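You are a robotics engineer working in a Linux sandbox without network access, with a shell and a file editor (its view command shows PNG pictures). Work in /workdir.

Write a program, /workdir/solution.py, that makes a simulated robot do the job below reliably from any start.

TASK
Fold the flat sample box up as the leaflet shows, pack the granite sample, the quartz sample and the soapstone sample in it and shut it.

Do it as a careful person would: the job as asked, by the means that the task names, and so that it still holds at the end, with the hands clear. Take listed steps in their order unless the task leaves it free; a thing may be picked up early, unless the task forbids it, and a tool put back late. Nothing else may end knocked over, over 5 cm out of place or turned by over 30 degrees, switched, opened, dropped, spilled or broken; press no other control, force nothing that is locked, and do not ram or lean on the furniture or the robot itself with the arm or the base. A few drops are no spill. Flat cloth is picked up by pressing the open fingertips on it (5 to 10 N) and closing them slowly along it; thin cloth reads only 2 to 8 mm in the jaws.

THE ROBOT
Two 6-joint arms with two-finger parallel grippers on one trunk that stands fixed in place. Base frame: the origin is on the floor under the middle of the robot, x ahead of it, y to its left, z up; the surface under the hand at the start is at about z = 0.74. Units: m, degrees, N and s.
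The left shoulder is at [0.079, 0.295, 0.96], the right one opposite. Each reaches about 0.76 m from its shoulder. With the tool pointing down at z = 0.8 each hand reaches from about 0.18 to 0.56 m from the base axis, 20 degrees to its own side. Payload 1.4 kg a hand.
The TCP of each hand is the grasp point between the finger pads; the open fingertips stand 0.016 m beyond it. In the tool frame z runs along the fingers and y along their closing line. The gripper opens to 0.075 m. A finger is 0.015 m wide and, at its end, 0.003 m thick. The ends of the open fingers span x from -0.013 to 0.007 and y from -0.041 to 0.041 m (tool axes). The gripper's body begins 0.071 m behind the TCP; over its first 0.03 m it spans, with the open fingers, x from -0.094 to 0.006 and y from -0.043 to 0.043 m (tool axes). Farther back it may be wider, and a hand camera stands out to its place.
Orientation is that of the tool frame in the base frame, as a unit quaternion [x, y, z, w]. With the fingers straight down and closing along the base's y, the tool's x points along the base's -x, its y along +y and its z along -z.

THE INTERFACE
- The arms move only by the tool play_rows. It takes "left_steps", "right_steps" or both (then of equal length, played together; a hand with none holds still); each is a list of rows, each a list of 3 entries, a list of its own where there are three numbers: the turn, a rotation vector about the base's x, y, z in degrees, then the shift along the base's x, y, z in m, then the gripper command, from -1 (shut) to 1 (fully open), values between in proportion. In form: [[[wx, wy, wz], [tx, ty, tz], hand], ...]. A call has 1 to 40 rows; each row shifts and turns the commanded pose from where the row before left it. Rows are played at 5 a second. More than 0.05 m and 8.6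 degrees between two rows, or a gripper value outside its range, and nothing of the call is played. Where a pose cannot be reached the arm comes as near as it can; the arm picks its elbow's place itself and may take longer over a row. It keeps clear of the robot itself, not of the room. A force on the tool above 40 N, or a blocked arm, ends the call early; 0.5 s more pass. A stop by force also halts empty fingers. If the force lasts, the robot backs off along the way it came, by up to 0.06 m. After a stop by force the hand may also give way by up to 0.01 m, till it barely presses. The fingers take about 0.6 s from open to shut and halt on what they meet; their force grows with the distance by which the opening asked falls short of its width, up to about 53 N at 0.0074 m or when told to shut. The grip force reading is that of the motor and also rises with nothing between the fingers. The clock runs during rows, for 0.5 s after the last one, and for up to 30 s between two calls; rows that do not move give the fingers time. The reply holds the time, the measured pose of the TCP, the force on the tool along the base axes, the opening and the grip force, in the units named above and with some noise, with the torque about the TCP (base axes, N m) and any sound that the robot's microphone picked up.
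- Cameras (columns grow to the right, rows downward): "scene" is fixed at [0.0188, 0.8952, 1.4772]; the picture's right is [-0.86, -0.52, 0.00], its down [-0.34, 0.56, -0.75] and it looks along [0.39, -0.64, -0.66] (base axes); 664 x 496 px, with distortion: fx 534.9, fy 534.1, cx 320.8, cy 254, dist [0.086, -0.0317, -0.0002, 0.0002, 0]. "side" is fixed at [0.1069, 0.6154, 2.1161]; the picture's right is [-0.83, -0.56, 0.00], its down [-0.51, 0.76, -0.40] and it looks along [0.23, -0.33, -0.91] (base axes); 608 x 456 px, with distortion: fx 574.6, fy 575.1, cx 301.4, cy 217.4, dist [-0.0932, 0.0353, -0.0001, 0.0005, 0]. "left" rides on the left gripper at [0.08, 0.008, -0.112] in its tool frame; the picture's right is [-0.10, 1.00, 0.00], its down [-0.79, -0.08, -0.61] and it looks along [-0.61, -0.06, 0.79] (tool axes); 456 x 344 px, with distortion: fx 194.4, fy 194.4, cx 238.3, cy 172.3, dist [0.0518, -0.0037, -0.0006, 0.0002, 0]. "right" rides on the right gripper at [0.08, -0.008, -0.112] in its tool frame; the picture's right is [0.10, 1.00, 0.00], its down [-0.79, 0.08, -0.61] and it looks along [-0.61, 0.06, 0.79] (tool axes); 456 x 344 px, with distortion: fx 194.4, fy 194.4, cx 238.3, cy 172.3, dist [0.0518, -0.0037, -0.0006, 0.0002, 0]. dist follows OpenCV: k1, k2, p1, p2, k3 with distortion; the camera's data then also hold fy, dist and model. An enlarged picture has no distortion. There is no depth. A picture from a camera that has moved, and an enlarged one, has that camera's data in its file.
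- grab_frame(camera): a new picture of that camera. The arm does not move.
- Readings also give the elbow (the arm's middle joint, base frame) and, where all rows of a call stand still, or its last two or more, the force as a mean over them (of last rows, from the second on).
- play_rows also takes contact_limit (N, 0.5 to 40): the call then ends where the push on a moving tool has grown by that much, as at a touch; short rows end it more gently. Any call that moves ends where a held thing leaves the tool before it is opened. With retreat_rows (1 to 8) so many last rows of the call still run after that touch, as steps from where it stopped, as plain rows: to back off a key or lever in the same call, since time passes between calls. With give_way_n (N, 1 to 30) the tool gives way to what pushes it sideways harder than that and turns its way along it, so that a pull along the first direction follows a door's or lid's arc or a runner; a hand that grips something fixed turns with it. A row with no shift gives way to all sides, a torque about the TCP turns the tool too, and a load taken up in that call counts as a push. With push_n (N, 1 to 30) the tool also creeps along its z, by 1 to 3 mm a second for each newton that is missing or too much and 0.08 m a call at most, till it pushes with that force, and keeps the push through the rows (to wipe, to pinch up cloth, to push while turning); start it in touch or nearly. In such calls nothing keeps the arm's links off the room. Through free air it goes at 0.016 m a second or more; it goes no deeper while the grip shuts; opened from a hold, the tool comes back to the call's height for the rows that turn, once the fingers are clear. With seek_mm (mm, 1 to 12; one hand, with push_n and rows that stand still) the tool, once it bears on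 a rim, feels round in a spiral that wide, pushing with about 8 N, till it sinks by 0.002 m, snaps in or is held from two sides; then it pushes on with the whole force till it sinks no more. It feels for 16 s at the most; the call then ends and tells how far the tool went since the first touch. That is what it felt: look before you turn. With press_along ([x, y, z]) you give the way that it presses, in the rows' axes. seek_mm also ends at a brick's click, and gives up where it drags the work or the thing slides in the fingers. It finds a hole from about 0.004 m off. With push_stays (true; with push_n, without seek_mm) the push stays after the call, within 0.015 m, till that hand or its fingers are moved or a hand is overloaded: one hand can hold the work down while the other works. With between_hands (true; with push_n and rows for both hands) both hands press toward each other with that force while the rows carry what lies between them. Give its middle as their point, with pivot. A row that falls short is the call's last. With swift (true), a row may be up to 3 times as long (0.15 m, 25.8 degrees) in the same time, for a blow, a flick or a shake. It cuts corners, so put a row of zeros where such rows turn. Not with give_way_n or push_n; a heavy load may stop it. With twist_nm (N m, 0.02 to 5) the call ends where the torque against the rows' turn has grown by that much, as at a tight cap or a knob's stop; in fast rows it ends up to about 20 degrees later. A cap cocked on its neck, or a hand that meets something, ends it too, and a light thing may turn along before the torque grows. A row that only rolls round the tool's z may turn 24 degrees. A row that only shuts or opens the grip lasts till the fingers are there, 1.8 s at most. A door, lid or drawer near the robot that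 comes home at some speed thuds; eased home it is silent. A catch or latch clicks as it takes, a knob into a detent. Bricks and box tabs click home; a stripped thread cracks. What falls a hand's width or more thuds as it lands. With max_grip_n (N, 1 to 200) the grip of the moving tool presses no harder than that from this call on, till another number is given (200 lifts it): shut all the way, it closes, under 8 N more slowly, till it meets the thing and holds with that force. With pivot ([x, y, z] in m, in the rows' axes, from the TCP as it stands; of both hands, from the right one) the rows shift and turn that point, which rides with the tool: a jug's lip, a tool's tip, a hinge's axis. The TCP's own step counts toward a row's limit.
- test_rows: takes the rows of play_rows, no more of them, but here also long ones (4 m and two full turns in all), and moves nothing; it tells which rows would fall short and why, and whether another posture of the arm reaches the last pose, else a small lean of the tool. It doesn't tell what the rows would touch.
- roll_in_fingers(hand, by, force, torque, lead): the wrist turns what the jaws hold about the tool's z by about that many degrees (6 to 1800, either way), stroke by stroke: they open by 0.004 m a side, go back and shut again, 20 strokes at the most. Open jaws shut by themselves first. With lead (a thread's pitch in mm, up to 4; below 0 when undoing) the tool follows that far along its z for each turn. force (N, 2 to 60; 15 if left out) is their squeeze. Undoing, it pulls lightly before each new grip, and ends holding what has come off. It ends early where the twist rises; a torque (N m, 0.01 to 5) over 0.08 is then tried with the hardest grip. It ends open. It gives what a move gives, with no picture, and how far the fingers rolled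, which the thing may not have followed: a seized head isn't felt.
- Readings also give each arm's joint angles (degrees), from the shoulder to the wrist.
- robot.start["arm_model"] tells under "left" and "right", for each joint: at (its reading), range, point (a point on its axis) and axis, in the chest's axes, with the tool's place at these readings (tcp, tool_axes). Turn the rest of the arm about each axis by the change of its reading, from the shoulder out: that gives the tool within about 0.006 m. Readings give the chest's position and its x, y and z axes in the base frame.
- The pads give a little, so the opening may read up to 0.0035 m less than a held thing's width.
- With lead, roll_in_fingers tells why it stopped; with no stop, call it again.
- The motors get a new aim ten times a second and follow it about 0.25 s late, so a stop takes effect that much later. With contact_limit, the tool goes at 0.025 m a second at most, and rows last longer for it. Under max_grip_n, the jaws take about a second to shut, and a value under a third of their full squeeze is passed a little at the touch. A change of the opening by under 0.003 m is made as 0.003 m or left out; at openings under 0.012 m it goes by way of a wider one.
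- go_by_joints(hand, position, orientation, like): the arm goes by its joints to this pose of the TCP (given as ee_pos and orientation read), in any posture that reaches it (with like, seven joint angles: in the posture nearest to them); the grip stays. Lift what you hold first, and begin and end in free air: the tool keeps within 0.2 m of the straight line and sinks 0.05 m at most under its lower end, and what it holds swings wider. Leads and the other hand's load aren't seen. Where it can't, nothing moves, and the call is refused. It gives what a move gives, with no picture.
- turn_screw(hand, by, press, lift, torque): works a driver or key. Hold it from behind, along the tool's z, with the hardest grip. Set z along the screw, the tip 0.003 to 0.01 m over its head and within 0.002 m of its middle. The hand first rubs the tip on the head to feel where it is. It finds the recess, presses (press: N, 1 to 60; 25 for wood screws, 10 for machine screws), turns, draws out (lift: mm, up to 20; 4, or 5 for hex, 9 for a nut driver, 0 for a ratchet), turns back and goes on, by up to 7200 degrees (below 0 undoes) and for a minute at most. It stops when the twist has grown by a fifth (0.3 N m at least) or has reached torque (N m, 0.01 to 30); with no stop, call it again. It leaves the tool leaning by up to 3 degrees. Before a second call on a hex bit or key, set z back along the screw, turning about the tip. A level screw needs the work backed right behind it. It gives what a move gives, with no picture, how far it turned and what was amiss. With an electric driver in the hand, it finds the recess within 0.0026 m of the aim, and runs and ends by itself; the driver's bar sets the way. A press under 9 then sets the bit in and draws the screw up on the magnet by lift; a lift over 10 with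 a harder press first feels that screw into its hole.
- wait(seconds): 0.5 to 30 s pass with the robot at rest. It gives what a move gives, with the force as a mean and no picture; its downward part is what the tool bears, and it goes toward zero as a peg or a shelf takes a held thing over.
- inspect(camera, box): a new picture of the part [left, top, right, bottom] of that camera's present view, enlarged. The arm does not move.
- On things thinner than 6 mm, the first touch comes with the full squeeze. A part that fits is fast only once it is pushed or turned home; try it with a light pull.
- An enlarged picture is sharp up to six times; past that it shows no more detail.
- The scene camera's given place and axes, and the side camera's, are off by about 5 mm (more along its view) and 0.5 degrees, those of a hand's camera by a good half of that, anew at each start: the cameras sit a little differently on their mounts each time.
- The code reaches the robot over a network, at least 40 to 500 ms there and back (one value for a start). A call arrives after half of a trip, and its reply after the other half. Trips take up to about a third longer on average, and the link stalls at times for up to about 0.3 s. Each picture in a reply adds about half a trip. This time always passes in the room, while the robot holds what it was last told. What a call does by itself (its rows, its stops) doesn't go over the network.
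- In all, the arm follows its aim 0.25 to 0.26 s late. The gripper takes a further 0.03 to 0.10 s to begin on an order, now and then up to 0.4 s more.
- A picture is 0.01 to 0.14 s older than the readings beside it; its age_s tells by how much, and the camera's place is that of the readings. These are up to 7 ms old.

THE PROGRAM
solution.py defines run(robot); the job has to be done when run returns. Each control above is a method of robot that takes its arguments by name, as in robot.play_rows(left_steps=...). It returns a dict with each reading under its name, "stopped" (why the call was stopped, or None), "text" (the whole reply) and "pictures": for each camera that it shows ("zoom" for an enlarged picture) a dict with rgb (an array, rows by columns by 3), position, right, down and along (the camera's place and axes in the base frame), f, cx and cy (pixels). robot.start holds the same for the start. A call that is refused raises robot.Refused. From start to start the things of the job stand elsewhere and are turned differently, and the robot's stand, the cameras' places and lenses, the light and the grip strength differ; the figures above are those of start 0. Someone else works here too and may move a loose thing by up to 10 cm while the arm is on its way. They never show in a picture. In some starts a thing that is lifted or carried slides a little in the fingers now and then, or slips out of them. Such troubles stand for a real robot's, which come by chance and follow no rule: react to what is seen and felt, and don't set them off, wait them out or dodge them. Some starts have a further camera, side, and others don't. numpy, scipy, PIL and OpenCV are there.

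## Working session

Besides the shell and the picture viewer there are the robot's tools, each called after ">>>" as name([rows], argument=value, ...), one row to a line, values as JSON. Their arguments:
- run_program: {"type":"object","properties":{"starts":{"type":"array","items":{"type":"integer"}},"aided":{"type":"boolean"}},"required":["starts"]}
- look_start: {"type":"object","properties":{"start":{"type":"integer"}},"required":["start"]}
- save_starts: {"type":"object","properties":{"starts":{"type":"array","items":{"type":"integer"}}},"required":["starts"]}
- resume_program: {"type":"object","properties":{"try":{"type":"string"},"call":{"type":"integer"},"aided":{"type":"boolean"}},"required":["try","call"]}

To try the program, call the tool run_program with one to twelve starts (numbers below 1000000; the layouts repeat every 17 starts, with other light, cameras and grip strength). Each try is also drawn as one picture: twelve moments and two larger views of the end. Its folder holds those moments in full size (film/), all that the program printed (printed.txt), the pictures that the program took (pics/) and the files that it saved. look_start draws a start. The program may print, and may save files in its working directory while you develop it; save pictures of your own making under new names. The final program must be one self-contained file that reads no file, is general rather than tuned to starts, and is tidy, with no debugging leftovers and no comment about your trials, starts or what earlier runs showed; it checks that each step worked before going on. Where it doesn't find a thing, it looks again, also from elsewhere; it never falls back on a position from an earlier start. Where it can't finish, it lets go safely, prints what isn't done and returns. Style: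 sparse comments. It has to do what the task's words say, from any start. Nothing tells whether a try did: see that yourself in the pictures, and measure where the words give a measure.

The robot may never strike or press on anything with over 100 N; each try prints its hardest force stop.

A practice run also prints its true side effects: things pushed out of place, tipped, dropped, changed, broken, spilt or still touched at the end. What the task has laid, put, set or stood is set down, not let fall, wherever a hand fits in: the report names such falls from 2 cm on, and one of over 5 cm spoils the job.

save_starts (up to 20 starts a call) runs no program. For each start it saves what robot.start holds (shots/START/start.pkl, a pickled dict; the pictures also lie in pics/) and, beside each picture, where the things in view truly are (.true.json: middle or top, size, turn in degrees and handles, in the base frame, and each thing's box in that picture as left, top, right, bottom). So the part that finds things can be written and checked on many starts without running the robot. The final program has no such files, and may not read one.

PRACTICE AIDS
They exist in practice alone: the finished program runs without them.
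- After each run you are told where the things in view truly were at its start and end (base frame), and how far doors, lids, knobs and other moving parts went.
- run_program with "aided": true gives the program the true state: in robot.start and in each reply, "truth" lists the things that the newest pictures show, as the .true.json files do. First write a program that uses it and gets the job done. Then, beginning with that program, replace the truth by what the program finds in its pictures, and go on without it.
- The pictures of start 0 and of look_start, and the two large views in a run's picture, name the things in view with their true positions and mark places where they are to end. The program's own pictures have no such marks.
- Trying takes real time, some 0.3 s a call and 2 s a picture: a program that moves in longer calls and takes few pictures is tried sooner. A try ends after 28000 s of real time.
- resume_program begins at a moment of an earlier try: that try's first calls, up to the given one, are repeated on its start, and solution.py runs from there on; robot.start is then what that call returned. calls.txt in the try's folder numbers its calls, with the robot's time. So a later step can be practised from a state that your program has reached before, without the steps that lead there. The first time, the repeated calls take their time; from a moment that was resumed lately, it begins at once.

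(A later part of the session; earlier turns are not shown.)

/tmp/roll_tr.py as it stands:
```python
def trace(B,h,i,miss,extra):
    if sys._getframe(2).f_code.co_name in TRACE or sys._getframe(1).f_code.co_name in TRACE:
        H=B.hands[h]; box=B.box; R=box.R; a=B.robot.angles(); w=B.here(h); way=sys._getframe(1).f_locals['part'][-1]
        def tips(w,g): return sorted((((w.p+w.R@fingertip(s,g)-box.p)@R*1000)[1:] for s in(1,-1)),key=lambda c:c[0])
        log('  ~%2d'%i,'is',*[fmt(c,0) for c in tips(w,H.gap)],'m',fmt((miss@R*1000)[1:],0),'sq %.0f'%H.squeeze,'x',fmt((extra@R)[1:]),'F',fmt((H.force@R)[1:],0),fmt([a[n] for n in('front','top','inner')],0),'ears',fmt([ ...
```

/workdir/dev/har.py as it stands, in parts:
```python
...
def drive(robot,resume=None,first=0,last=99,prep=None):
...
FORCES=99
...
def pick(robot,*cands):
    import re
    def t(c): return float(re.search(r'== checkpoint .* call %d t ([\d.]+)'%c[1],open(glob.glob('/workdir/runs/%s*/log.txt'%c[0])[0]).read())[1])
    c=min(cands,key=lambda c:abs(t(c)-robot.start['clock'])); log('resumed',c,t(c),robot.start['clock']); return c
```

```bash
cd /workdir; cat src/f_motion.py src/g_plan.py; cat dev/wrap.py dev/har.py
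```

```text
# ---------------------------------------------------------------- motion

OPEN = 0.075
STAND = 0.165               # how near even a command may come to the robot's stand
STRAIN = np.radians(16), .13       # an arm that trails its command by much more, at a joint or the tool, counts as blocked


def fingertip(side, gap, x=0.):
    """Inner corner of a fingertip in the tool frame."""
    return np.array([x, side * gap / 2, TIP])


class Way:
    """A true pose of the tool, with its opening and the pushes that it is to give."""

    def __init__(self, R, point, at=(0, 0, 0), gap=None, pushes=()):
        self.R, self.p, self.gap, self.pushes = R, point - R @ at, gap, pushes

    def moved(self, shift, gap=None):
        return Way(self.R, self.p + shift, gap=self.gap if gap is None else gap)

    def pushing(self, at, force):
        return Way(self.R, self.p, gap=self.gap, pushes=[*self.pushes, (at, force)])

    def eased(self, share):
        return Way(self.R, self.p, gap=self.gap, pushes=[(at, force * share) for at, force in self.pushes])

    @property
    def tip(self):
        return self.p + self.R[:, 2] * TIP


class Hand:
    """Turns true poses into commands for a soft arm, and its readings into joint angles."""

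    def __init__(self, start, name):
        self.name, self.arm = name, Arm(start, name)
        self.lead, self.load, self.asked = np.zeros(6), np.zeros(6), OPEN
        self.read(start)
        self.halt()
        camera = View(start['pictures'][name])
        p, R = self.pose
        self.mount = R.T @ (camera.p - p), R.T @ camera.R

    def read(self, reply):
        if self.name + '_ee_pos' in reply:
            R = Rotation.from_quat(reply[self.name + '_orientation']).as_matrix()
            self.pose = np.array(reply[self.name + '_ee_pos']), R
            self.q = (self.arm.ik(*self.pose)[0] + np.radians(reply[self.name + '_joint angles'])[self.arm.joints]) / 2
            self.gap, self.squeeze = reply[self.name + '_opening'], reply[self.name + '_gripper_force']
            self.force = np.array(reply[self.name + '_contact_force'])

    def halt(self, aim=None):
        self.aim, self.goal, self.trim = self.q if aim is None else aim, self.q, np.zeros(6)
        self.load = SERVO * (self.aim - self.q)

    def relax(self):
        """At rest in free air, the command can be no farther from the readings than friction allows."""
        self.aim = self.q + np.clip(self.aim - self.q, -2 * FRICTION, 2 * FRICTION)

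    @property
    def posture(self):
        lag = self.goal - self.q
        load = self.load + SERVO * (lag - np.clip(lag, -FRICTION / 2, FRICTION / 2))
        return self.q + self.arm.sag(self.q) - PLAY * self.lead - GEAR * load

    def stand_off(self, q, gap):
        p, R = self.arm.fk(q)
        return ((SHUT_CLOUD + CLOUD_SPREAD * gap) @ R[0]).min() + p[0] - STAND

    def strain(self, q, pushes, gap):
        """Joint torques for the pushes, and the share of them that can be asked for."""
        if not pushes:
            return np.zeros(6), 1
        load = self.arm.torque(q, pushes)
        share, at = 1 / max(1, abs(load / SERVO).max() / STRAIN[0]), self.arm.fk(q)[0]
        while share > .3:
            aim = q + share * load / SERVO
            if norm(self.arm.fk(aim)[0] - at) < STRAIN[1] and self.stand_off(aim, gap) > .005:
                break
            share -= .04
        return load, share

    def command(self, q, pushes=(), gap=None):
        self.load = np.multiply(*self.strain(q, pushes, max(gap or 0, self.gap)))
        goal = q - self.arm.sag(q) + GEAR * self.load
        self.lead = np.clip(self.lead + (goal - self.goal) / np.radians(.15), -1, 1)
        self.goal = goal
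        aim = goal + self.load / SERVO + (.9 * FRICTION + PLAY) * self.lead + self.trim
        return np.clip(aim, *(self.arm.limits + [.02, -.02]).T)

    def step(self, q):
        (p0, R0), (p1, R1) = self.arm.fk(self.aim), self.arm.fk(q)
        self.aim = q
        return np.degrees(rlog(R1 @ R0.T)), p1 - p0


class Body:
    """The robot's two hands and its cameras."""

    def __init__(self, robot):
        self.robot = robot
        self.hands = {name: Hand(robot.start, name) for name in SIDE}
        self.fixed = {name: View(picture) for name, picture in robot.start['pictures'].items() if name not in SIDE}
        self.world = World({n: h.arm for n, h in self.hands.items()}, {n: h.posture for n, h in self.hands.items()})
        self.tables, self.jammed, self.clicks = {}, False, 0

    def call(self, control, **arguments):
        reply = getattr(self.robot, control)(**arguments)
        for hand in self.hands.values():
            hand.read(reply)
        self.clicks += str(reply.get('heard')).count('click')
        return reply

    def here(self, name):
        hand = self.hands[name]
        p, R = self.world.tool(name, hand.posture)
        return Way(R, p, gap=hand.asked)

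    def play(self, aims, pace=.02, turn=6., **options):
        """Play joint aims and openings, as many for each hand; tells whether all were played."""
        rows, passed = {name: [] for name in aims}, {name: [(self.hands[name].aim, self.hands[name].asked)] for name in aims}
        for row in zip(*aims.values()):
            moves = [self.hands[name].step(q) for name, (q, _) in zip(aims, row)]
            n = int(max(max(norm(w) / turn, norm(d) / pace) for w, d in moves)) + 1
            for name, (q, gap), (w, d) in zip(aims, row, moves):
                hand = self.hands[name]
                gaps = np.linspace(hand.asked, hand.asked if gap is None else np.clip(gap, 0, OPEN), n + 1)[1:]
                rows[name] += [[(w / n).tolist(), (d / n).tolist(), float(2 * g / OPEN - 1)] for g in gaps]
                passed[name] += zip(np.linspace(passed[name][-1][0], q, n + 1)[1:], gaps)
                hand.asked = gaps[-1]
        total = len(next(iter(rows.values())))
        for part in np.array_split(np.arange(total), (total + 39) // 40):
            reply = self.call('play_rows', **{name + '_steps': rows[name][part[0]:part[-1] + 1] for name in rows}, **options)
            lag_log(self, rows, reply)  #dbg
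            self.jammed = bool(reply['stopped']) and 'left the tool' not in reply['stopped']
            short = {key.split()[0]: str(reply[key]) for key in reply if 'out of reach' in key}
            if reply['stopped'] or short:
                last = re.search(r'row (\d+)', reply['stopped'] or ' '.join(short.values()))
                i = part[0] + (min(int(last[1]), len(part)) if last else len(part))
                for name in rows:
                    (before, _), (aim, self.hands[name].asked) = passed[name][i - 1:i + 1]
                    self.hands[name].halt((before + aim) / 2 if name in short else aim)
                for name in SIDE if reply['stopped'] else ():
                    self.hands[name].halt()
                return False
        return True

    def follow(self, paths, **options):
        aims = {}
        for name, ways in paths.items():
            aims[name] = []
            for way in ways:
                q, margin = self.world.joints(name, way.p, way.R)
                if margin < -3:
                    raise Trouble('the %s hand cannot reach its work' % name)
                aims[name].append((q, way))
        return self.play({name: [(self.hands[name].command(q, way.pushes, way.gap), way.gap) for q, way in aims[name]]
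                          for name in aims}, **options)

    def glide(self, name, way, step=.012, **options):
        """Move on a straight line, easing the pushes in."""
        here = self.here(name)
        w = rlog(way.R @ here.R.T)
        n = int(max(norm(way.p - here.p) / step, norm(w) / .1)) + 1
        ways = [Way(rexp(w * t) @ here.R, here.p + (way.p - here.p) * t, gap=way.gap, pushes=way.pushes)
                for t in np.linspace(0, 1, n + 1)[1:]]
        return self.follow({name: ways}, **options)

    def settle(self, name, way, tolerance=.0008):
        """Work the friction's lag out of a pose in free air."""
        hand = self.hands[name]
        self.glide(name, way)
        settle_log(self, name, way)  #dbg
        if self.here(name).p[2] > way.p[2] + .012:
            raise Trouble('the %s hand has come down on something' % name)
        for _ in range(3):
            here = self.here(name)
            if norm(here.p - way.p) + .05 * norm(rlog(here.R @ way.R.T)) < tolerance:
                break
            miss = self.world.joints(name, way.p, way.R)[0] - hand.posture
            off = abs(miss) > np.radians(.07)
            stuck = off & (miss * hand.lead > 0)
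            hand.trim += np.clip(miss, -.02, .02) * np.where(stuck, 1, .5 * off)
            hand.lead = np.where(off, np.sign(miss), hand.lead)
            self.follow({name: [way]})

    def jaws(self, name, gap, rows=1, **options):
        return self.play({name: [(self.hands[name].aim, gap)] * rows}, **options)

    def view(self, name, picture):
        view = View(picture)
        view.name, view.table = name, self.tables.get(name, view.table)
        view.mount = self.hands[name].mount if name in SIDE else (self.fixed[name].p, self.fixed[name].R)
        view.postures = {n: (h.posture, h.gap) for n, h in self.hands.items()}
        return self.world.aim(view)

    def picture(self, name, around=None):
        """A picture of a camera, enlarged to the given points if there are any."""
        if around is None:
            return self.view(name, self.call('grab_frame', camera=name)['pictures'][name])
        camera = self.fixed[name]
        uv = camera.project(around)
        low, high = np.clip(uv.min(0) - 12, 0, camera.size - 60), np.clip(uv.max(0) + 12, 60, camera.size)
        reply = self.call('inspect', camera=name, box=[int(v) for v in np.r_[low, np.maximum(high, low + 60)]])
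        return self.view(name, reply['pictures']['zoom'])
# ---------------------------------------------------------------- clearance and travel

REST = 9                    # rows for which the arm goes on settling after a fast move, unseen by its motors


def raised(q, by):
    return q - np.radians(by) * np.array([0, 1, .3, -1.3 if q[3] + np.radians(by) < 1.2 else 0, 0, 0])


class Planner(Body):
    """Keeps the arms off the table, the card, the other things and each other."""

    def solid(self, name, q, gap):
        p, R = self.world.tool(name, q)
        centres, radii = self.hands[name].arm.link_balls(q)
        points = (SHUT_CLOUD + CLOUD_SPREAD * gap) @ R.T + p
        return np.vstack([points, centres]), np.r_[np.zeros(len(points)), radii]

    def standing(self, name):
        return self.solid(name, self.hands[name].posture, self.hands[name].gap)

    def clearance(self, solid, box, other=None, working=False):
        """Least distance to anything; the fingers of a working hand may touch the card and the table."""
        P, r = solid
        n = len(SHUT_CLOUD)
        body = np.r_[SHUT_CLOUD[:, 2] < -.05 if working else np.ones(n, bool), np.ones(len(P) - n, bool)]
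        card = box.distance(P[body]) - r[body]
        moving = np.r_[:n, n + 8:len(P)]
        mount = norm(np.maximum(P[moving][:, ::2] - [STAND - .005, .89], 0)) - r[moving]
        things = np.where(body, self.room.distance(P), self.room.distance(P, tall=True)) - r
        least = min(card.min(), (P[body, 2] - r[body]).min() - TABLE, mount.min(), things.min(),
                    (cdist(P[:n], P[n:n + 6]) - r[n:n + 6]).min())
        if other is not None:
            least = min(least, (cdist(P, other[0]) - r[:, None] - other[1]).min() - .025)
        return least

    def rate(self, name, ways, boxes, other=None, enough=-9.):
        """How comfortably a hand can take these poses: 1 is ample, below 0 it cannot."""
        hand, joints = self.hands[name], [self.world.joints(name, way.p, way.R) for way in ways]
        worth = min(1., min(margin for _, margin in joints) / 12)
        for (q, _), way, box in zip(joints, ways, itertools.cycle(boxes)):
            if worth > enough:
                load, share = hand.strain(q, way.pushes, way.gap)
                worth = min(worth, self.clearance(self.solid(name, q, way.gap), box, other, True) / .015, share * 2.5 - 1,
                            max(hand.stand_off(q + load / SERVO, way.gap) / .04, 0) if way.pushes else 1)
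        return worth

    def travel(self, name, way, rest=REST):
        """Go through free air, by way of higher poses where the direct way is not clear."""
        hand, box, other = self.hands[name], self.world.box, self.standing(OTHER[name])
        gap = max(hand.gap, hand.asked if way.gap is None else way.gap)
        ends = [hand.posture, self.world.joints(name, way.p, way.R)[0]]

        def free(q):
            return self.clearance(self.solid(name, q, gap), box, other)

        def between(stops):
            return [a + (b - a) * t for a, b in zip(stops, stops[1:])
                    for t in np.linspace(0, 1, int(abs(b - a).max() / .08) + 2)[1:]]

        routes = [ends] + [[ends[0], raised(ends[0], a), raised(ends[1], b), ends[1]]
                           for a, b in ((6, 6), (12, 12), (4, 20), (20, 4), (20, 20), (30, 30), (42, 42))]
        for base in (ends[0][0], ends[1][0], (ends[0][0] + ends[1][0]) / 2):
            for roll in (ends[0][5], ends[1][5]):
                high = np.r_[base, np.radians([-10, 85, 55, 90]), roll]
                routes.append([ends[0], raised(ends[0], 15), high, raised(ends[1], 15), ends[1]])
        floor = [free(q) - .003 for q in ends]
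        best = None
        for route in routes:
            qs = between(route)
            spare = min(free(q) - min(.025, *[f + .04 * abs(q - e).max() for f, e in zip(floor, ends)]) for q in qs)
            if best is None or spare > best[0]:
                best = spare, qs
            if spare > 0:
                break
        if best[0] < -.02:
            raise Trouble('the %s hand finds no free way' % name)
        arrived = self.play({name: [(hand.command(q), way.gap) for q in best[1] + ends[1:] * rest]}, pace=.04, turn=8)
        if not arrived and (self.jammed or norm(self.here(name).p - way.p) > .03):
            raise Trouble('the %s hand was stopped on its way' % name)
        relax_log(self, name)  #dbg
        hand.relax()


# ================================================================ development harness
import pickle, glob, sys, io, traceback, time
np.set_printoptions(precision=4,suppress=True,linewidth=200)
LOG=open('log.txt','w')
def log(*a): print(*a,file=LOG,flush=True)
def fmt(v,n=1): return '['+' '.join('%.*f'%(n,x) for x in np.ravel(v))+']'
TRUE_NAME={'flap':'lid flap','front':'front wall','top':'wall top','inner':'inner wall','back':'back wall','left':'left side','right':'right side','left wing':'left lid wing','right wing':'right lid wing'}
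class Proxy:
    def __init__(s,robot):
        s.r=robot; s.start=robot.start; s.Refused=robot.Refused; s.n=0; s.T={}; s.fresh={}; s.clock=0; s.note(robot.start)
    def note(s,r):
        if 'truth' in r:
            s.fresh={t['name'].replace('flat sample box ',''):t for t in r['truth']}; s.T.update(s.fresh)
        s.clock=r.get('clock',getattr(s,'clock',0))
    def __getattr__(s,name):
        if name.startswith('_'): raise AttributeError(name)
        def f(**k):
            s.n+=1; r=getattr(s.r,name)(**k); s.note(r)
            odd={a:b for a,b in r.items() if a not in s.start and a not in('truth','pictures') and not any(w in a for w in('stops so far','stopped','allow a turn','taken','times;','mean force','mean_force'))}
            if r.get('stopped') or odd: log('   #%d'%s.n,name,'STOP' if r.get('stopped') else '',str(r.get('stopped') or '')[:160],str(odd)[:260])
            for line in r.get('text','').split('\n'):
                if any(w in line.lower() for w in ('click','sound','heard','thud','crack','snap')): log('   #%d'%s.n,'SOUND',line[:200])
            return r
        return f
    def angles(s): return {n:s.T[TRUE_NAME.get(n,n)]['now'] for n in NAMES[1:] if 'now' in s.T.get(TRUE_NAME.get(n,n),{})}
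def short(d): return ' '.join('%s=%.0f'%(''.join(w[0] for w in n.split()) if ' ' in n else n,a) for n,a in d.items() if abs(a)>.9)
class _P(pickle.Pickler):
    def persistent_id(s,o):
        if isinstance(o,Proxy): return 'robot'
        if isinstance(o,type) and globals().get(o.__name__) is o and o.__name__ not in('Rotation','cKDTree'): return o.__name__
    def reducer_override(s,o):
        c=type(o)
        if not isinstance(o,(type,Proxy)) and globals().get(c.__name__) is c and hasattr(o,'__dict__') and c.__name__ not in('Rotation','cKDTree'):
            import copyreg; return copyreg._reconstructor,(c,object,None),o.__dict__
        return NotImplemented
class _U(pickle.Unpickler):
    def persistent_load(s,i): return s.robot if i=='robot' else globals()[i]
def checkpoint(B,tag):
    r=B.robot; _P(open('ck_%d.pkl'%r.n,'wb')).dump((B,r.n,r.T,list(r.start))); log('== checkpoint',tag,'call',r.n,'t',r.clock,'|',short(r.angles()))
def restore(robot,run,n):
    u=_U(open(glob.glob('/workdir/runs/%s*/ck_%d.pkl'%(run,n))[0],'rb')); u.robot=robot
    B,robot.n,T,keys=u.load(); robot.T={**T,**robot.T}; robot.start={**dict.fromkeys(keys),**robot.start}; [B.__dict__.setdefault(k,v) for k,v in DEFAULTS.items()]; return B
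def dump(o,name): _P(open(name,'wb')).dump(o)
def lag_log(B,rows,reply):
    for h in SIDE:
        H=B.hands[h]; p,R=H.arm.fk(H.aim); d=norm(p-H.pose[0]); a=np.degrees(norm(rlog(R@H.pose[1].T)))
        if not reply['stopped'] and d>.15 and d>LAGMAX[0]+.003 or not reply['stopped'] and a>27 and a>LAGMAX[1]+.5:
            LAGMAX[:]=np.maximum(LAGMAX,(d,a))
            if LAGS: log('   lagmax #%d'%B.robot.n,lag(B,h))
LAGMAX=np.zeros(2); LAGS=False
def auto(robot):
    import re
    for f in sorted(glob.glob('/workdir/runs/*/log.txt'))[::-1]:
        for m in re.finditer(r'== checkpoint .* call (\d+) t ([\d.]+)',open(f).read()):
            if abs(float(m[2])-robot.start['clock'])<.06:
                d=f.split('/')[-2]; B=load_(d,int(m[1]))
                if norm(B.hands['left'].pose[0]-robot.start['left_ee_pos'])<.002: log('resumed',d,m[1]); return d,int(m[1])
def load_(run,n):
    u=_U(open(glob.glob('/workdir/runs/%s*/ck_%d.pkl'%(run,n))[0],'rb')); u.robot=None; return u.load()[0]
def after(B,name,tag=None):
    f=getattr(type(B),name)
    def g(s,*a,**k):
        r=f(s,*a,**k); s.args=a; checkpoint(s,tag or name); return r
    setattr(type(B),name,g)
DEFAULTS={'clicks':0}
def where(B,tag):
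    B.picture('scene',B.box.rim()); t=truebox(B); box=B.box
    log('   @',tag,'#%d'%B.robot.n,'true',fmt(np.array(t['centre'][:2])*1000,0),t['yaw'],'est',fmt(box.p[:2]*1000,0),'%.1f'%box.yaw,*['%s tip %s F %s'%(h[0],fmt(B.here(h).tip*1000-[0,0,740],0),fmt(B.hands[h].force,0)) for h in SIDE],lag(B,'right'))
def spy(B,name):
    f=getattr(type(B),name)
    def g(s,*a,**k):
        try: return f(s,*a,**k)
        finally: where(s,name)
    setattr(type(B),name,g)
WATCH=('front','top','inner','back','lid','flap','left front ear'); TRACE=set(); SAVE=False; FILM=set()
def truebox(B): return B.robot.T.get('flat sample box')
def lag(B,h):
    H=B.hands[h]; p,R=H.arm.fk(H.aim); return '%s lag %.0fmm %.0fdeg q%s'%(h[0],norm(p-H.pose[0])*1000,np.degrees(norm(rlog(R@H.pose[1].T))),fmt(np.degrees(H.aim-H.q),0))
def relax_log(B,h):
    H=B.hands[h]; k=abs(H.aim-H.q)/FRICTION
    if k.max()>5: log('   relax #%d'%B.robot.n,h,fmt(np.degrees(H.aim-H.q)))
def settle_log(B,h,way):
    m=(B.here(h).p-way.p)*1000
    if norm(m)>6: log('   settle #%d'%B.robot.n,sys._getframe(2).f_code.co_name,fmt(m))
def pry_log(B,h,panel,L,angle):
    if not VERBOSE: return
    H=B.hands[h]; w=B.here(h); e=[(w.p+w.R@fingertip(s*L.k,H.gap)-L.pivot) for s in(-1,1)]
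    log('     pry %.0f true %.1f gap %.1f sq %.0f'%(angle,B.robot.angles()[panel],H.gap*1000,H.squeeze),'inner',fmt([e[0]@L.out*1000,e[0][2]*1000+1.5]),'outer',fmt([e[1]@L.out*1000,e[1][2]*1000+1.5]),'F',fmt([H.force@L.out,H.force[2]],0),'box',fmt(((np.array(truebox(B)['centre'])-B.box.p)@L.out*1000),1))
def trace(B,h,i,miss,extra):
    if sys._getframe(2).f_code.co_name in TRACE:
        H=B.hands[h]; R=B.box.R; a=B.robot.angles()
        log('    ~',i,'miss',fmt(miss@R*1000),'gap %.1f sq %.0f'%(H.gap*1000,H.squeeze),'x',fmt(extra@R),short({n:a[n] for n in a if n in WATCH}),'box',fmt(((np.array(truebox(B)['centre'])-B.box.p)@R*1000)[:2],0))
def state(B,h,tag,*names):
    r=B.robot; H=B.hands[h]; box=B.box; a=r.angles()
    if any(w in tag for w in FILM): B.picture('scene',box.rim())
    log(tag,'#%d'%r.n,'tip',fmt((B.here(h).tip-box.p)@box.R*1000,0),'gap %.1f sq %.0f'%(H.gap*1000,H.squeeze),'F',fmt(H.force@box.R,0),' '.join('%.0f'%a[n] for n in names if n in a))
def log_stone(B,n,s):
    t=B.robot.T.get(n+' sample')
    if s is None or t is None: return log('  stone',n,s and '%.2f'%s.score,t and t['centre'])
    log('  stone',n,'%.2f'%s.score,'err',fmt((s.p-t['centre'])[:2]@rot(Z,s.yaw)[:2,:2]*1000,0),'%.0f'%wrap(s.yaw-t['yaw'],180),'true',fmt((np.array(t['centre'])-B.box.p)@B.box.R*1000,0),t.get('tilt'))
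def log_stones(B,found):
    for n in TINTS: log_stone(B,n,B.stones.get(n))
def on_trouble(B,t):
    log('   at #%d'%B.robot.n,short(B.robot.angles()))
    if STRICT: raise SystemExit
STRICT=False; VERBOSE=False
def review_log(B,name,shapes,scores):
    A=np.array([s[name] for s in shapes]); t=B.robot.angles()[name]; far=abs(A-t)>20
    if VERBOSE or scores[~far].max()<scores[far].max()+8 or scores.max()>scores[0]+5: log('  review',name,'est %.0f best %.0f true %.0f'%(A[0],A[scores.argmax()],t),'sc %.0f near %.0f far %.0f'%(scores[0],scores[~far].max(),scores[far].max()))
_trial,_accept=World.trial,World.accept
def trial(W,views,shapes,pose=None):
    r=_trial(W,views,shapes,pose); CUR.robot.shapes=shapes; return r
def accept(W,views,tr,least=.3):
    r=CUR.robot; shapes=r.shapes; before=(W.x.copy(),W.cov.copy()); ok=_accept(W,views,tr,least); t=truebox(CUR); box=W.box; a=r.angles(); share=tr[0]; sc=getattr(W,'scores',None)
    if SAVE and (shapes or not ok or SAVE>1): dump((W.arms,before,[slim(v) for v in views],shapes,a,t),'look_%d.pkl'%r.n)
    off={n:box.angle[n]-a[n] for n in a if abs(box.angle[n]-a[n])>(5.5 if 'ear' not in n else 10) and not(n in('top','inner') and a.get('top',0)>60 and abs(box.angle['top']+box.angle['inner']-a['top']-a.get('inner',0))<12)}
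    err=t and np.r_[(box.p-t['centre'])[:2]*1000,wrap(box.yaw-t['yaw'])]
    new=set(off)-getattr(r,'off',set()) if 'off' in r.__dict__ else off; r.off=set(off)
    if (shapes and (VERBOSE or sc[1]>sc[0]+7)) or new or not ok or share<.4 or (t and norm(err)>10):
        log('  look #%d'%r.n,''.join(v.name[:2] for v in views),'%.2f'%share,'' if ok else 'NO',fmt(err,0) if t else '',' '.join('%.0f/%.0f'%(box.angle[n],a.get(n,-99)) for n in (shapes[0] if shapes else ())),('sc %.0f %.0f %s'%(sc[0],sc[1],fmt(list(sc[2].values()),0)) if shapes else ''),('OFF '+short(off)) if off else '')
    return ok
def slim(v):
    import copy; v=copy.copy(v); v.light=v.warmth=None; return v
World.trial=trial; World.accept=accept
_hinit=Hand.__init__
def drive(robot,resume=None,first=0,last=99,prep=None):
    global CUR
    t0=time.time(); robot=Proxy(robot)
    CUR=B=restore(robot,*resume) if resume else Job(robot)
    if prep: prep(B)
    try:
        for i,(what,*step) in list(enumerate(B.steps()))[first:last+1]:
            B.attempt(B.steps()[:i+1])
            if 'steps' not in B.__dict__: checkpoint(B,'%d %s (%.0fs)'%(i,what,time.time()-t0))
        print('DONE')
    except Trouble as t: log('GAVE UP',t); print('GAVE UP',t)
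    except SystemExit: print('STRICT')
    except Exception: log(traceback.format_exc()); print('CRASH')
    t=truebox(B); log('end',short(robot.angles()))
FORCES=99
_follow=Body.follow
def follow(B,paths,**k):
    try: return _follow(B,paths,**k)
    finally:
        for h,ways in paths.items():
            H=B.hands[h]; ask=sum((f for _,f in ways[-1].pushes),np.zeros(3))
            if norm(H.force)>FORCES or B.jammed:
                log('    F #%d'%B.robot.n,sys._getframe(1).f_code.co_name,sys._getframe(2).f_code.co_name,'ask',fmt(-ask,0),'read',fmt(H.force,0),'off',fmt((B.here(h).tip-ways[-1].tip)*1000,0),'q',fmt(np.degrees(H.q),0),lag(B,h))
Body.follow=follow
def before(B,name,tag=None):
    f=getattr(type(B),name)
    def g(s,*a,**k):
        s.args=a; checkpoint(s,'before %s %s'%(name,a[:1])); return f(s,*a,**k)
    setattr(type(B),name,g)
def pick(robot,*cands):
    import re
    def t(c): return float(re.search(r'== checkpoint .* call %d t ([\d.]+)'%c[1],open(glob.glob('/workdir/runs/%s*/log.txt'%c[0])[0]).read())[1])
    c=min(cands,key=lambda c:abs(t(c)-robot.start['clock'])); log('resumed',c,t(c),robot.start['clock']); return c
```

```bash
cd /workdir; sed -i 's/^import re$/import re\nfrom functools import partial/' src/a_geom.py; head -8 src/a_geom.py
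(cat /tmp/roll_tr.py; cat <<'E'

STRICT=True; TRACE={'roll_front'}; FORCES=36
def run(robot): drive(robot,pick(robot,('106_start17379',194),('106_start2042',209),('106_start17824',177)),3,3)
E
) | ./mk.sh; cat lg
```

```text
"""Fold the flat sample box, pack the three stone samples and shut it."""
import copy
import itertools
import re
from functools import partial

import cv2
import numpy as np
#!/bin/bash
# lg [run prefix glob] [width]
for d in $(ls -d /workdir/runs/${1:-$(ls /workdir/runs | tail -1 | cut -c1-3)}*); do echo "#### $(basename $d)"; sed 's/np.float64//g; s/; the commanded pose is now the measured one//; s/ (the readings are from after the stop)//; s/ {.stopped in row.*//' $d/log.txt | grep -v "play_rows   {'stops so far" | cut -c1-${2:-170}; done
```

>>> resume_program(try="106_start17379", call=194, aided=true)

```text
start 17379: the program ran to its end; ended at 620 s after 160 calls; force stops 0; side effects: none; picture: runs/113_start17379/film.png
truly, at the start (base frame, m): flat sample box middle [0.427, 0.203, 0.741], turned -82.0 degrees; granite sample middle [0.448, -0.008, 0.764], turned -106.0 degrees; flat sample box inside top [0.429, 0.203, 0.743], turned -82.0 degrees; quartz sample middle [0.424, -0.082, 0.764], turned -111.0 degrees; soapstone sample middle [0.4, -0.156, 0.764], turned -107.0 degrees; stone sample board middle [0.424, -0.082, 0.747], turned -108.0 degrees; flat sample box right front ear middle [0.339, 0.072, 0.741], turned to -0.0 degrees (shut 90.0, open 0.0); flat sample box wall top middle [0.3, 0.186, 0.741], turned to -0.0 degrees (shut 90.0, open 0.0); flat sample box inner wall middle [0.276, 0.183, 0.741], turned to 0.0 degrees (shut 90.0, open 0.0); flat sample box front wall middle [0.325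, 0.189, 0.741], turned to -0.0 degrees (shut 90.0, open 0.0); flat sample box right side middle [0.443, 0.086, 0.741], turned to 0.0 degrees (shut 90.0, open 0.0); flat sample box left front ear middle [0.307, 0.306, 0.741], turned to -0.0 degrees (shut 90.0, open 0.0); flat sample box left side middle [0.411, 0.32, 0.741], turned to 0.0 degrees (shut 90.0, open 0.0); flat sample box right back ear middle [0.545, 0.1, 0.741], turned to 0.0 degrees (shut 90.0, open 0.0); flat sample box back wall middle [0.53, 0.217, 0.741], turned to -0.0 degrees (shut 90.0, open 0.0); scrap tray middle [0.65, -0.145, 0.753], turned -90.0 degrees
truly, at the end (base frame, m): flat sample box middle [0.377, 0.363, 0.742], turned 180.0 degrees; granite sample middle [0.447, -0.009, 0.764], turned -106.0 degrees; flat sample box inside top [0.377, 0.361, 0.743], turned 180.0 degrees; quartz sample middle [0.424, -0.083, 0.764], turned -111.0 degrees; soapstone sample middle [0.4, -0.157, 0.764], turned -107.0 degrees; flat sample box wall top middle [0.377, 0.441, 0.784], turned to 93.9 degrees (shut 90.0, open 0.0); flat sample box inner wall middle [0.377, 0.438, 0.763], turned to 85.1 degrees (shut 90.0, open 0.0); flat sample box front wall middle [0.377, 0.445, 0.763], turned to 89.3 degrees (shut 90.0, open 0.0); flat sample box left front ear middle [0.446, 0.441, 0.763], turned to 89.5 degrees (shut 90.0, open 0.0); flat sample box right front ear middle [0.307, 0.442, 0.763], turned to 89.5 degrees (shut 90.0, open 0.0); flat sample box left side middle [0.473, 0.363, 0.763], turned to 89.7 degrees (shut 90.0, open 0.0); flat sample box right side middle [0.28, 0.363, 0.763], turned to 89.7 degrees (shut 90.0, open 0.0); flat sample box left back ear middle [0.449, 0.284, 0.763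], turned to 87.6 degrees (shut 90.0, open 0.0); flat sample box right back ear middle [0.304, 0.284, 0.763], turned to 88.3 degrees (shut 90.0, open 0.0); flat sample box back wall middle [0.376, 0.26, 0.742], turned to 0.0 degrees (shut 90.0, open 0.0); flat sample box lid middle [0.376, 0.162, 0.742], turned to -0.0 degrees (shut 90.0, open 0.0)
truly, parts that move: flat sample box right front ear turns from 90 (shut) to 0 (open) degrees: -0 at the start, -0 to 110.8 on the way, 89.5 at the end; flat sample box wall top turns from 90 (shut) to 0 (open) degrees: -0 at the start, -0.5 to 98.2 on the way, 93.9 at the end; flat sample box inner wall turns from 90 (shut) to 0 (open) degrees: 0 at the start, -0.2 to 109.8 on the way, 85.1 at the end; flat sample box front wall turns from 90 (shut) to 0 (open) degrees: -0 at the start, -0 to 91.5 on the way, 89.3 at the end; flat sample box right side turns from 90 (shut) to 0 (open) degrees: 0 at the start, 0 to 90.4 on the way, 89.7 at the end; flat sample box left front ear turns from 90 (shut) to 0 (open) degrees: -0 at the start, -0 to 106.4 on the way, 89.5 at the end; flat sample box left side turns from 90 (shut) to 0 (open) degrees: 0 at the start, 0 to 91.9 on the way, 89.7 at the end; flat sample box right back ear turns from 90 (shut) to 0 (open) degrees: 0 at the start, 0 to 88.5 on the way, 88.3 at the end
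DONE
```

```bash
cd /workdir; ls runs | tail -3; ./lg 113 190
```

```text
111_start17824
112_start17379
113_start17379
#### 113_start17379
resumed ('106_start17379', 194) 385.8 386.2
bench [0.371 0.366 -180.000] 0.58 cost 0.45 
drag left ('right', 0, 0, -1) 3 3 [0.012 0.013 0.552]
front (15, -1) ('right', 0.055, 50, 1) 0.51
  propped #214 tip [68 44 19] gap 55.2 sq 1 F [3 4 13] 76 90
  lifted #229 tip [-7 -126 48] gap 55.9 sq 4 F [-3 -9 1] 16 12 11
  lifted #240 tip [5 -82 81] gap 55.4 sq 0 F [-2 -3 0] 1 -0 0
  lifted #256 tip [2 -132 52] gap 56.1 sq 4 F [-1 -10 2] 18 14 12
  lifted #270 tip [-2 -108 78] gap 55.7 sq 1 F [2 -3 1] 44 10 9
  ~ 0 is [-162 28] [-162 28] m [3 4] sq 42 x [0.0 0.0] F [-2 -2] [25 1 1] ears [86 85 76 89] box -2
  ~ 2 is [-150 46] [-150 46] m [-3 -2] sq 42 x [0.1 0.7] F [-2 0] [36 4 3] ears [86 85 76 89] box -2
  ~ 4 is [-142 54] [-142 54] m [-2 1] sq 43 x [-0.1 0.4] F [-5 -3] [42 6 5] ears [86 85 76 89] box -2
  ~ 6 is [-133 62] [-133 62] m [-3 1] sq 42 x [-0.4 0.7] F [-6 -3] [49 6 5] ears [86 86 76 89] box -2
  ~ 8 is [-123 68] [-123 68] m [-3 2] sq 43 x [-0.6 1.0] F [-5 -1] [57 6 5] ears [86 87 76 89] box -2
  ~10 is [-113 73] [-113 73] m [-2 2] sq 43 x [-1.0 1.5] F [-4 -2] [65 6 5] ears [86 87 76 89] box -2
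  ~12 is [-104 79] [-104 79] m [1 1] sq 43 x [-1.2 2.1] F [-5 -3] [72 6 5] ears [86 88 76 89] box -2
  ~14 is [-93 83] [-93 83] m [2 -1] sq 42 x [-1.1 2.3] F [-4 -1] [80 6 5] ears [86 89 76 89] box -2
  ~16 is [-86 83] [-86 83] m [0 -0] sq 42 x [-0.9 2.0] F [-6 -0] [85 6 5] ears [88 89 76 89] box -2
  ~ 0 is [-75 80] [-75 80] m [-2 1] sq 42 x [0.0 0.0] F [-4 1] [91 10 8] ears [92 90 76 89] box -2
  ~ 2 is [-74 78] [-70 78] m [-0 2] sq 0 x [-0.2 0.4] F [-5 2] [91 15 12] ears [94 105 76 88] box -2
  ~ 4 is [-74 74] [-61 75] m [-5 2] sq 0 x [-0.2 0.9] F [-1 4] [92 26 13] ears [96 110 76 88] box -2
  ~ 6 is [-81 70] [-57 74] m [-4 -0] sq 0 x [-0.8 1.5] F [0 5] [92 32 14] ears [98 111 76 88] box -2
  ~ 8 is [-85 63] [-53 69] m [-4 1] sq 0 x [-1.2 1.5] F [0 4] [91 42 14] ears [100 106 77 88] box -2
  ~10 is [-92 57] [-53 65] m [-1 0] sq 1 x [-1.6 1.7] F [3 6] [91 50 13] ears [102 93 78 89] box -2
  ~12 is [-97 50] [-55 60] m [3 -0] sq 1 x [-1.7 1.6] F [1 7] [91 56 13] ears [104 90 80 89] box -2
  ~14 is [-98 44] [-52 54] m [3 -0] sq 2 x [-1.3 1.3] F [2 8] [90 66 13] ears [106 90 82 89] box -2
  ~16 is [-97 35] [-52 46] m [4 3] sq 2 x [-0.9 1.0] F [1 7] [90 84 12] ears [106 90 89 89] box -2
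  ~18 is [-98 33] [-52 42] m [6 1] sq 1 x [-0.5 1.7] F [-1 6] [90 91 12] ears [105 90 92 89] box -2
  ~18 is [-98 33] [-52 42] m [6 1] sq 1 x [0.2 2.1] F [-1 6] [90 91 11] ears [105 90 92 89] box -2
  ~18 is [-97 33] [-52 42] m [6 1] sq 0 x [1.0 2.2] F [-0 5] [90 91 11] ears [105 90 92 89] box -2
  ~20 is [-95 34] [-52 42] m [6 -4] sq 1 x [1.6 2.4] F [-1 8] [89 91 11] ears [104 90 92 89] box -2
  ~20 is [-95 35] [-52 42] m [6 -4] sq 0 x [2.3 0.7] F [-3 10] [89 92 12] ears [104 90 92 89] box -2
  ~20 is [-95 35] [-52 42] m [6 -4] sq 0 x [2.9 -1.0] F [-2 11] [89 92 12] ears [104 90 92 89] box -2
  ~20 is [-96 35] [-53 42] m [6 -4] sq 0 x [3.1 -2.5] F [-3 13] [90 92 12] ears [103 90 92 89] box -2
  ~22 is [-93 36] [-53 42] m [5 -9] sq 0 x [2.8 -3.1] F [-4 14] [90 91 14] ears [103 90 92 89] box -2
  ~22 is [-93 36] [-53 42] m [5 -8] sq 1 x [1.9 -4.0] F [-2 16] [90 91 15] ears [102 90 92 89] box -2
  ~22 is [-93 36] [-53 41] m [5 -8] sq 1 x [1.4 -4.4] F [-2 15] [90 91 16] ears [102 90 92 89] box -2
  ~22 is [-93 35] [-53 41] m [5 -8] sq 1 x [1.1 -4.6] F [-1 16] [90 91 17] ears [101 90 92 89] box -2
  ~24 is [-89 34] [-54 39] m [3 -10] sq 1 x [1.0 -4.7] F [-1 15] [90 90 24] ears [99 90 92 89] box -2
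  ~24 is [-89 34] [-55 38] m [4 -9] sq 1 x [0.6 -4.8] F [-0 12] [90 90 27] ears [98 90 92 89] box -2
  ~24 is [-88 22] [-53 26] m [2 3] sq 1 x [0.5 -4.8] F [1 7] [90 98 34] ears [92 90 91 90] box -2
  ~26 is [-85 20] [-54 23] m [1 2] sq 2 x [0.8 -3.6] F [-1 5] [90 98 39] ears [92 90 91 90] box -2
  ~28 is [-85 17] [-58 19] m [1 2] sq 1 x [0.9 -2.8] F [-1 6] [90 98 49] ears [90 90 91 90] box -2
   #317 play_rows STOP stopped in row 3 (left hand): the held thing left the tool {}
  ~30 is [-84 15] [-62 16] m [2 2] sq 6 x [1.2 -1.7] F [1 1] [90 98 58] ears [90 90 91 90] box -2
  ~32 is [-84 15] [-63 16] m [1 0] sq 24 x [1.5 -0.7] F [-3 8] [89 97 61] ears [90 90 90 90] box -2
  ~34 is [-82 14] [-65 15] m [-2 -1] sq 31 x [1.6 -0.6] F [-2 5] [88 85 79] ears [90 90 89 89] box -2
  ~36 is [-83 15] [-69 15] m [-1 -1] sq 45 x [1.4 -1.0] F [-1 4] [89 74 97] ears [90 90 88 88] box -2
  ~38 is [-82 14] [-70 15] m [-1 -1] sq 41 x [1.3 -1.8] F [-0 7] [89 73 100] ears [90 90 88 88] box -2
  squeezed #322 tip [1 -76 15] gap 12.2 sq 39 F [6 -1 5] 89 72 101
  squeezed #330 tip [-0 -79 9] gap 8.5 sq 54 F [4 2 11] 90 70 110
   #332 play_rows   {'heard': 'click, click'}
   #332 SOUND heard: click, click
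  drawn #332 tip [-4 -80 5] gap 9.2 sq 10 F [1 -1 35] 90 81 99
  look #337 lesc 0.48  [-4 -2 0] 92/89 87/81 92/98 sc 106 105 [90 90 90] OFF right=-6
   landed [3.6 2.9 -2.7]
     seen [2.0 1.7 -2.6]
  seated #350 tip [-2 -71 47] gap 40.3 sq 0 F [-1 -1 35] 91 94 85
== checkpoint 3 fold the front wall (305s) call 354 t 619.0 | front=89 top=94 inner=85 left=90 lfe=90 lbe=88 right=90 rfe=90 rbe=88
end front=89 top=94 inner=85 left=90 lfe=90 lbe=88 right=90 rfe=90 rbe=88
```

```bash
cd /workdir; for r in 107 108 109 110 111; do ./lg $r 130 | grep -E "####|lifted|TROUBLE" | head -14; done
```

```text
#### 107_start17824
#### 108_start8
#### 109_start17824
#### 110_start17379
  lifted #229 tip [-1 -108 78] gap 55.4 sq 1 F [-3 -7 -0] 43 10 9
TROUBLE the left hand has come down on something
#### 111_start17824
  lifted #197 tip [7 -83 80] gap 55.4 sq 0 F [-1 -1 -0] 2 -1 -0
  lifted #213 tip [2 -103 78] gap 55.6 sq 1 F [-3 -6 -1] 48 10 8
```

>>> resume_program(try="106_start17824", call=177, aided=true)

```text
start 17824: the program ran to its end; ended at 545 s after 145 calls; force stops 0; side effects: none; picture: runs/114_start17824/film.png
truly, at the start (base frame, m): flat sample box middle [0.424, 0.182, 0.741], turned -85.0 degrees; granite sample middle [0.473, -0.099, 0.764], turned 10.0 degrees; flat sample box inside top [0.426, 0.183, 0.743], turned -85.0 degrees; quartz sample middle [0.55, -0.088, 0.764], turned 5.0 degrees; soapstone sample middle [0.627, -0.077, 0.764], turned 9.0 degrees; flat sample box wall top middle [0.297, 0.171, 0.741], turned to -0.0 degrees (shut 90.0, open 0.0); flat sample box inner wall middle [0.272, 0.168, 0.741], turned to -0.0 degrees (shut 90.0, open 0.0); flat sample box front wall middle [0.322, 0.173, 0.741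], turned to -0.0 degrees (shut 90.0, open 0.0); flat sample box right front ear middle [0.33, 0.055, 0.741], turned to -0.0 degrees (shut 90.0, open 0.0); flat sample box left front ear middle [0.309, 0.29, 0.741], turned to -0.0 degrees (shut 90.0, open 0.0); flat sample box right side middle [0.435, 0.065, 0.741], turned to 0.0 degrees (shut 90.0, open 0.0); flat sample box left side middle [0.414, 0.3, 0.741], turned to 0.0 degrees (shut 90.0, open 0.0); flat sample box back wall middle [0.527, 0.192, 0.741], turned to -0.0 degrees (shut 90.0, open 0.0); flat sample box right back ear middle [0.537, 0.075, 0.741], turned to 0.0 degrees (shut 90.0, open 0.0); flat sample box left back ear middle [0.516, 0.309, 0.741], turned to 0.0 degrees (shut 90.0, open 0.0); flat sample box lid middle [0.625, 0.201, 0.741], turned to 0.0 degrees (shut 90.0, open 0.0)
truly, at the end (base frame, m): flat sample box middle [0.388, 0.327, 0.742], turned 180.0 degrees; granite sample middle [0.473, -0.099, 0.764], turned 10.0 degrees; flat sample box inside top [0.388, 0.326, 0.743], turned 180.0 degrees; quartz sample middle [0.55, -0.088, 0.764], turned 5.0 degrees; soapstone sample middle [0.627, -0.077, 0.764], turned 9.0 degrees; flat sample box wall top middle [0.389, 0.406, 0.784], turned to 93.9 degrees (shut 90.0, open 0.0); flat sample box inner wall middle [0.389, 0.402, 0.763], turned to 85.1 degrees (shut 90.0, open 0.0); flat sample box front wall middle [0.389, 0.409, 0.763], turned to 89.3 degrees (shut 90.0, open 0.0); flat sample box left front ear middle [0.458, 0.405, 0.763], turned to 89.5 degrees (shut 90.0, open 0.0); flat sample box right front ear middle [0.319, 0.406, 0.763], turned to 89.5 degrees (shut 90.0, open 0.0); flat sample box left side middle [0.485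, 0.326, 0.763], turned to 89.7 degrees (shut 90.0, open 0.0); flat sample box right side middle [0.292, 0.328, 0.763], turned to 89.8 degrees (shut 90.0, open 0.0); flat sample box left back ear middle [0.46, 0.247, 0.763], turned to 86.8 degrees (shut 90.0, open 0.0); flat sample box right back ear middle [0.315, 0.248, 0.763], turned to 86.6 degrees (shut 90.0, open 0.0); flat sample box back wall middle [0.387, 0.224, 0.742], turned to 0.0 degrees (shut 90.0, open 0.0); flat sample box lid middle [0.387, 0.126, 0.742], turned to -0.0 degrees (shut 90.0, open 0.0)
truly, parts that move: flat sample box wall top turns from 90 (shut) to 0 (open) degrees: -0 at the start, -0.9 to 97.7 on the way, 93.9 at the end; flat sample box inner wall turns from 90 (shut) to 0 (open) degrees: -0 at the start, -0.6 to 109 on the way, 85.1 at the end; flat sample box front wall turns from 90 (shut) to 0 (open) degrees: -0 at the start, -0 to 91.5 on the way, 89.3 at the end; flat sample box right front ear turns from 90 (shut) to 0 (open) degrees: -0 at the start, -0 to 111.3 on the way, 89.5 at the end; flat sample box left front ear turns from 90 (shut) to 0 (open) degrees: -0 at the start, -0 to 98.2 on the way, 89.5 at the end; flat sample box right side turns from 90 (shut) to 0 (open) degrees: 0 at the start, 0 to 90.2 on the way, 89.8 at the end; flat sample box left side turns from 90 (shut) to 0 (open) degrees: 0 at the start, 0 to 90.2 on the way, 89.7 at the end; flat sample box back wall turns from 90 (shut) to 0 (open) degrees: -0 at the start, -0 to -0 on the way, 0 at the end
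DONE
```

```bash
cd /workdir; ./lg 114 150
```

```text
#### 114_start17824
resumed ('106_start17824', 177) 344.3 344.4
front (10, -1) ('right', 0.055, 38, 1) 0.64
  propped #185 tip [74 46 16] gap 54.9 sq 0 F [1 -1 15] 78 88
  look #187 le 0.74  [-3 -12 1]   
  look #189 le 0.67  [-3 -12 0]   
  lifted #200 tip [-0 -134 50] gap 56.1 sq 4 F [-2 -10 1] 16 14 12
  look #203 le 0.66  [-3 -11 0]   
  lifted #214 tip [7 -82 83] gap 55.4 sq 0 F [-5 -5 -1] 1 -0 0
  look #217 lesc 0.79  [-3 -11 1] 6/1 -7/-0 -5/0 sc 75 74 [0 0 0] OFF top=-6
  look #219 le 0.67  [-2 -10 0]   OFF top=-6
  lifted #230 tip [-0 -133 51] gap 56.1 sq 4 F [-0 -9 1] 18 14 12
  look #233 le 0.68  [-3 -10 0]   
  lifted #244 tip [0 -106 81] gap 55.6 sq 2 F [-1 -5 1] 46 10 8
  look #247 lesc 0.81  [-3 -11 0] 20/19 -2/1 -2/1 sc 78 78 [20 0 0] 
  ~ 0 is [-162 30] [-162 30] m [3 3] sq 39 x [0.0 0.0] F [-5 -3] [25 1 1] ears [88 87 78 89] box -10
  ~ 2 is [-151 46] [-151 46] m [-1 -2] sq 39 x [0.2 0.4] F [-6 -1] [35 4 3] ears [88 87 78 89] box -10
  ~ 4 is [-143 56] [-143 56] m [-2 -1] sq 40 x [0.2 0.0] F [-6 -1] [41 5 4] ears [88 87 78 88] box -10
  ~ 6 is [-134 63] [-134 63] m [-1 0] sq 39 x [0.2 -0.2] F [-7 1] [47 7 6] ears [88 87 78 88] box -10
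  ~ 8 is [-123 70] [-123 70] m [-3 0] sq 40 x [0.1 -0.2] F [-4 1] [56 7 6] ears [88 87 78 88] box -10
  ~10 is [-111 75] [-111 75] m [-3 0] sq 40 x [-0.1 -0.1] F [-6 1] [65 7 6] ears [88 87 78 88] box -10
  ~12 is [-101 78] [-101 78] m [-2 1] sq 40 x [-0.4 0.0] F [-4 0] [72 7 6] ears [88 88 78 88] box -10
  ~14 is [-89 80] [-89 80] m [-2 2] sq 39 x [-0.5 0.3] F [-5 1] [81 7 6] ears [88 89 78 88] box -10
  ~16 is [-83 80] [-83 80] m [-1 2] sq 39 x [-0.7 0.8] F [-4 -0] [85 7 6] ears [88 89 78 88] box -10
  ~ 0 is [-74 80] [-74 80] m [-3 1] sq 39 x [0.0 0.0] F [-5 1] [91 9 7] ears [92 90 78 88] box -10
  ~ 2 is [-74 77] [-70 77] m [-0 2] sq 0 x [-0.3 0.5] F [-5 2] [91 14 11] ears [94 103 78 88] box -10
  ~ 4 is [-78 74] [-65 76] m [-1 1] sq 0 x [-0.4 1.3] F [-3 4] [92 19 13] ears [95 110 78 88] box -10
  ~ 6 is [-83 69] [-58 73] m [-3 1] sq 0 x [-0.4 1.6] F [-2 5] [92 30 14] ears [96 111 78 88] box -10
  ~ 8 is [-87 64] [-55 70] m [-2 -0] sq 0 x [-0.7 1.9] F [0 5] [92 38 14] ears [98 110 78 88] box -10
  ~10 is [-93 59] [-54 67] m [0 -3] sq 1 x [-0.9 1.7] F [1 6] [91 40 15] ears [98 108 78 88] box -10
  ~12 is [-94 52] [-52 62] m [-0 -2] sq 2 x [-0.9 0.6] F [1 8] [91 43 24] ears [98 100 79 88] box -10
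  ~14 is [-95 40] [-49 51] m [0 3] sq 1 x [-0.8 -0.3] F [3 8] [89 64 24] ears [98 90 84 88] box -10
  ~16 is [-96 36] [-50 47] m [2 1] sq 2 x [-0.9 0.8] F [2 6] [87 73 24] ears [96 89 86 88] box -10
  ~18 is [-99 30] [-53 39] m [7 4] sq 1 x [-0.6 1.2] F [1 4] [86 88 24] ears [91 89 89 89] box -10
  ~18 is [-98 31] [-52 39] m [6 3] sq 0 x [0.1 2.7] F [-1 2] [86 89 22] ears [91 89 89 89] box -10
  ~18 is [-98 32] [-52 40] m [6 3] sq 1 x [0.8 4.0] F [-0 2] [86 89 21] ears [91 89 89 89] box -10
  ~18 is [-97 32] [-51 41] m [5 2] sq 0 x [1.4 4.8] F [0 2] [86 89 19] ears [91 89 89 89] box -10
  ~20 is [-93 32] [-51 38] m [4 -1] sq 1 x [1.7 4.7] F [-1 3] [86 92 20] ears [91 89 90 89] box -10
  ~22 is [-90 29] [-51 34] m [2 -1] sq 0 x [2.2 4.3] F [-1 4] [88 96 20] ears [91 91 90 90] box -10
  ~24 is [-88 29] [-52 33] m [2 -5] sq 0 x [2.5 3.7] F [-3 3] [87 98 22] ears [90 90 90 90] box -10
   #282 play_rows STOP stopped in row 2 (left hand): the held thing left the tool {}
  ~26 is [-84 27] [-52 29] m [-1 -5] sq 4 x [2.6 1.6] F [0 1] [88 98 29] ears [90 90 90 90] box -10
   #283 play_rows STOP stopped in row 10 (left hand): the held thing left the tool {}
  ~28 is [-84 27] [-53 30] m [-2 -8] sq 1 x [2.5 -0.5] F [-1 1] [88 98 30] ears [90 90 90 90] box -10
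  ~28 is [-83 16] [-56 18] m [-0 3] sq 2 x [2.1 -4.0] F [-1 7] [88 98 50] ears [90 90 90 90] box -10
   #285 play_rows STOP stopped in row 2 (left hand): the held thing left the tool {}
  ~30 is [-83 15] [-60 16] m [0 2] sq 4 x [2.0 -2.1] F [1 1] [88 98 57] ears [90 90 90 90] box -10
   #286 play_rows STOP stopped in row 11 (left hand): the held thing left the tool {}
  ~32 is [-81 15] [-61 16] m [-2 0] sq 38 x [2.1 -0.9] F [-1 1] [88 94 65] ears [90 90 90 90] box -10
  ~34 is [-80 14] [-63 15] m [-3 -1] sq 30 x [1.8 -0.6] F [-1 5] [88 87 76] ears [90 90 89 90] box -9
  ~36 is [-80 14] [-66 15] m [-4 -1] sq 46 x [1.3 -0.5] F [0 3] [89 78 90] ears [90 90 89 90] box -9
  ~38 is [-80 14] [-66 15] m [-4 -1] sq 43 x [0.8 -0.7] F [-1 3] [89 77 92] ears [90 90 89 90] box -9
  squeezed #290 tip [-4 -73 15] gap 14.3 sq 43 F [2 -0 3] 89 76 93
  squeezed #298 tip [-0 -77 9] gap 8.5 sq 51 F [1 2 0] 90 71 109
   #300 play_rows   {'heard': 'click, click'}
   #300 SOUND heard: click, click
  drawn #300 tip [-3 -81 5] gap 9.2 sq 13 F [-2 -3 28] 90 82 99
  look #305 lesc 0.57  [-4 -10 -0] 90/89 88/81 92/98 sc 81 81 [90 90 90] 
  look #311 le 0.53  [-4 -10 -0]   
   landed [1.4 1.6 -0.4]
     seen [0.3 0.2 -0.3]
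  seated #318 tip [-1 -73 44] gap 40.0 sq 0 F [-1 -1 33] 91 94 85
  look #322 lesc 0.55  [-3 -11 -0] 90/89 88/94 90/85 sc 152 152 [90 90 90] 
== checkpoint 3 fold the front wall (221s) call 322 t 544.5 | front=89 top=94 inner=85 left=90 lfe=90 lbe=87 right=90 rfe=90 rbe=87
end front=89 top=94 inner=85 left=90 lfe=90 lbe=87 right=90 rfe=90 rbe=87
```

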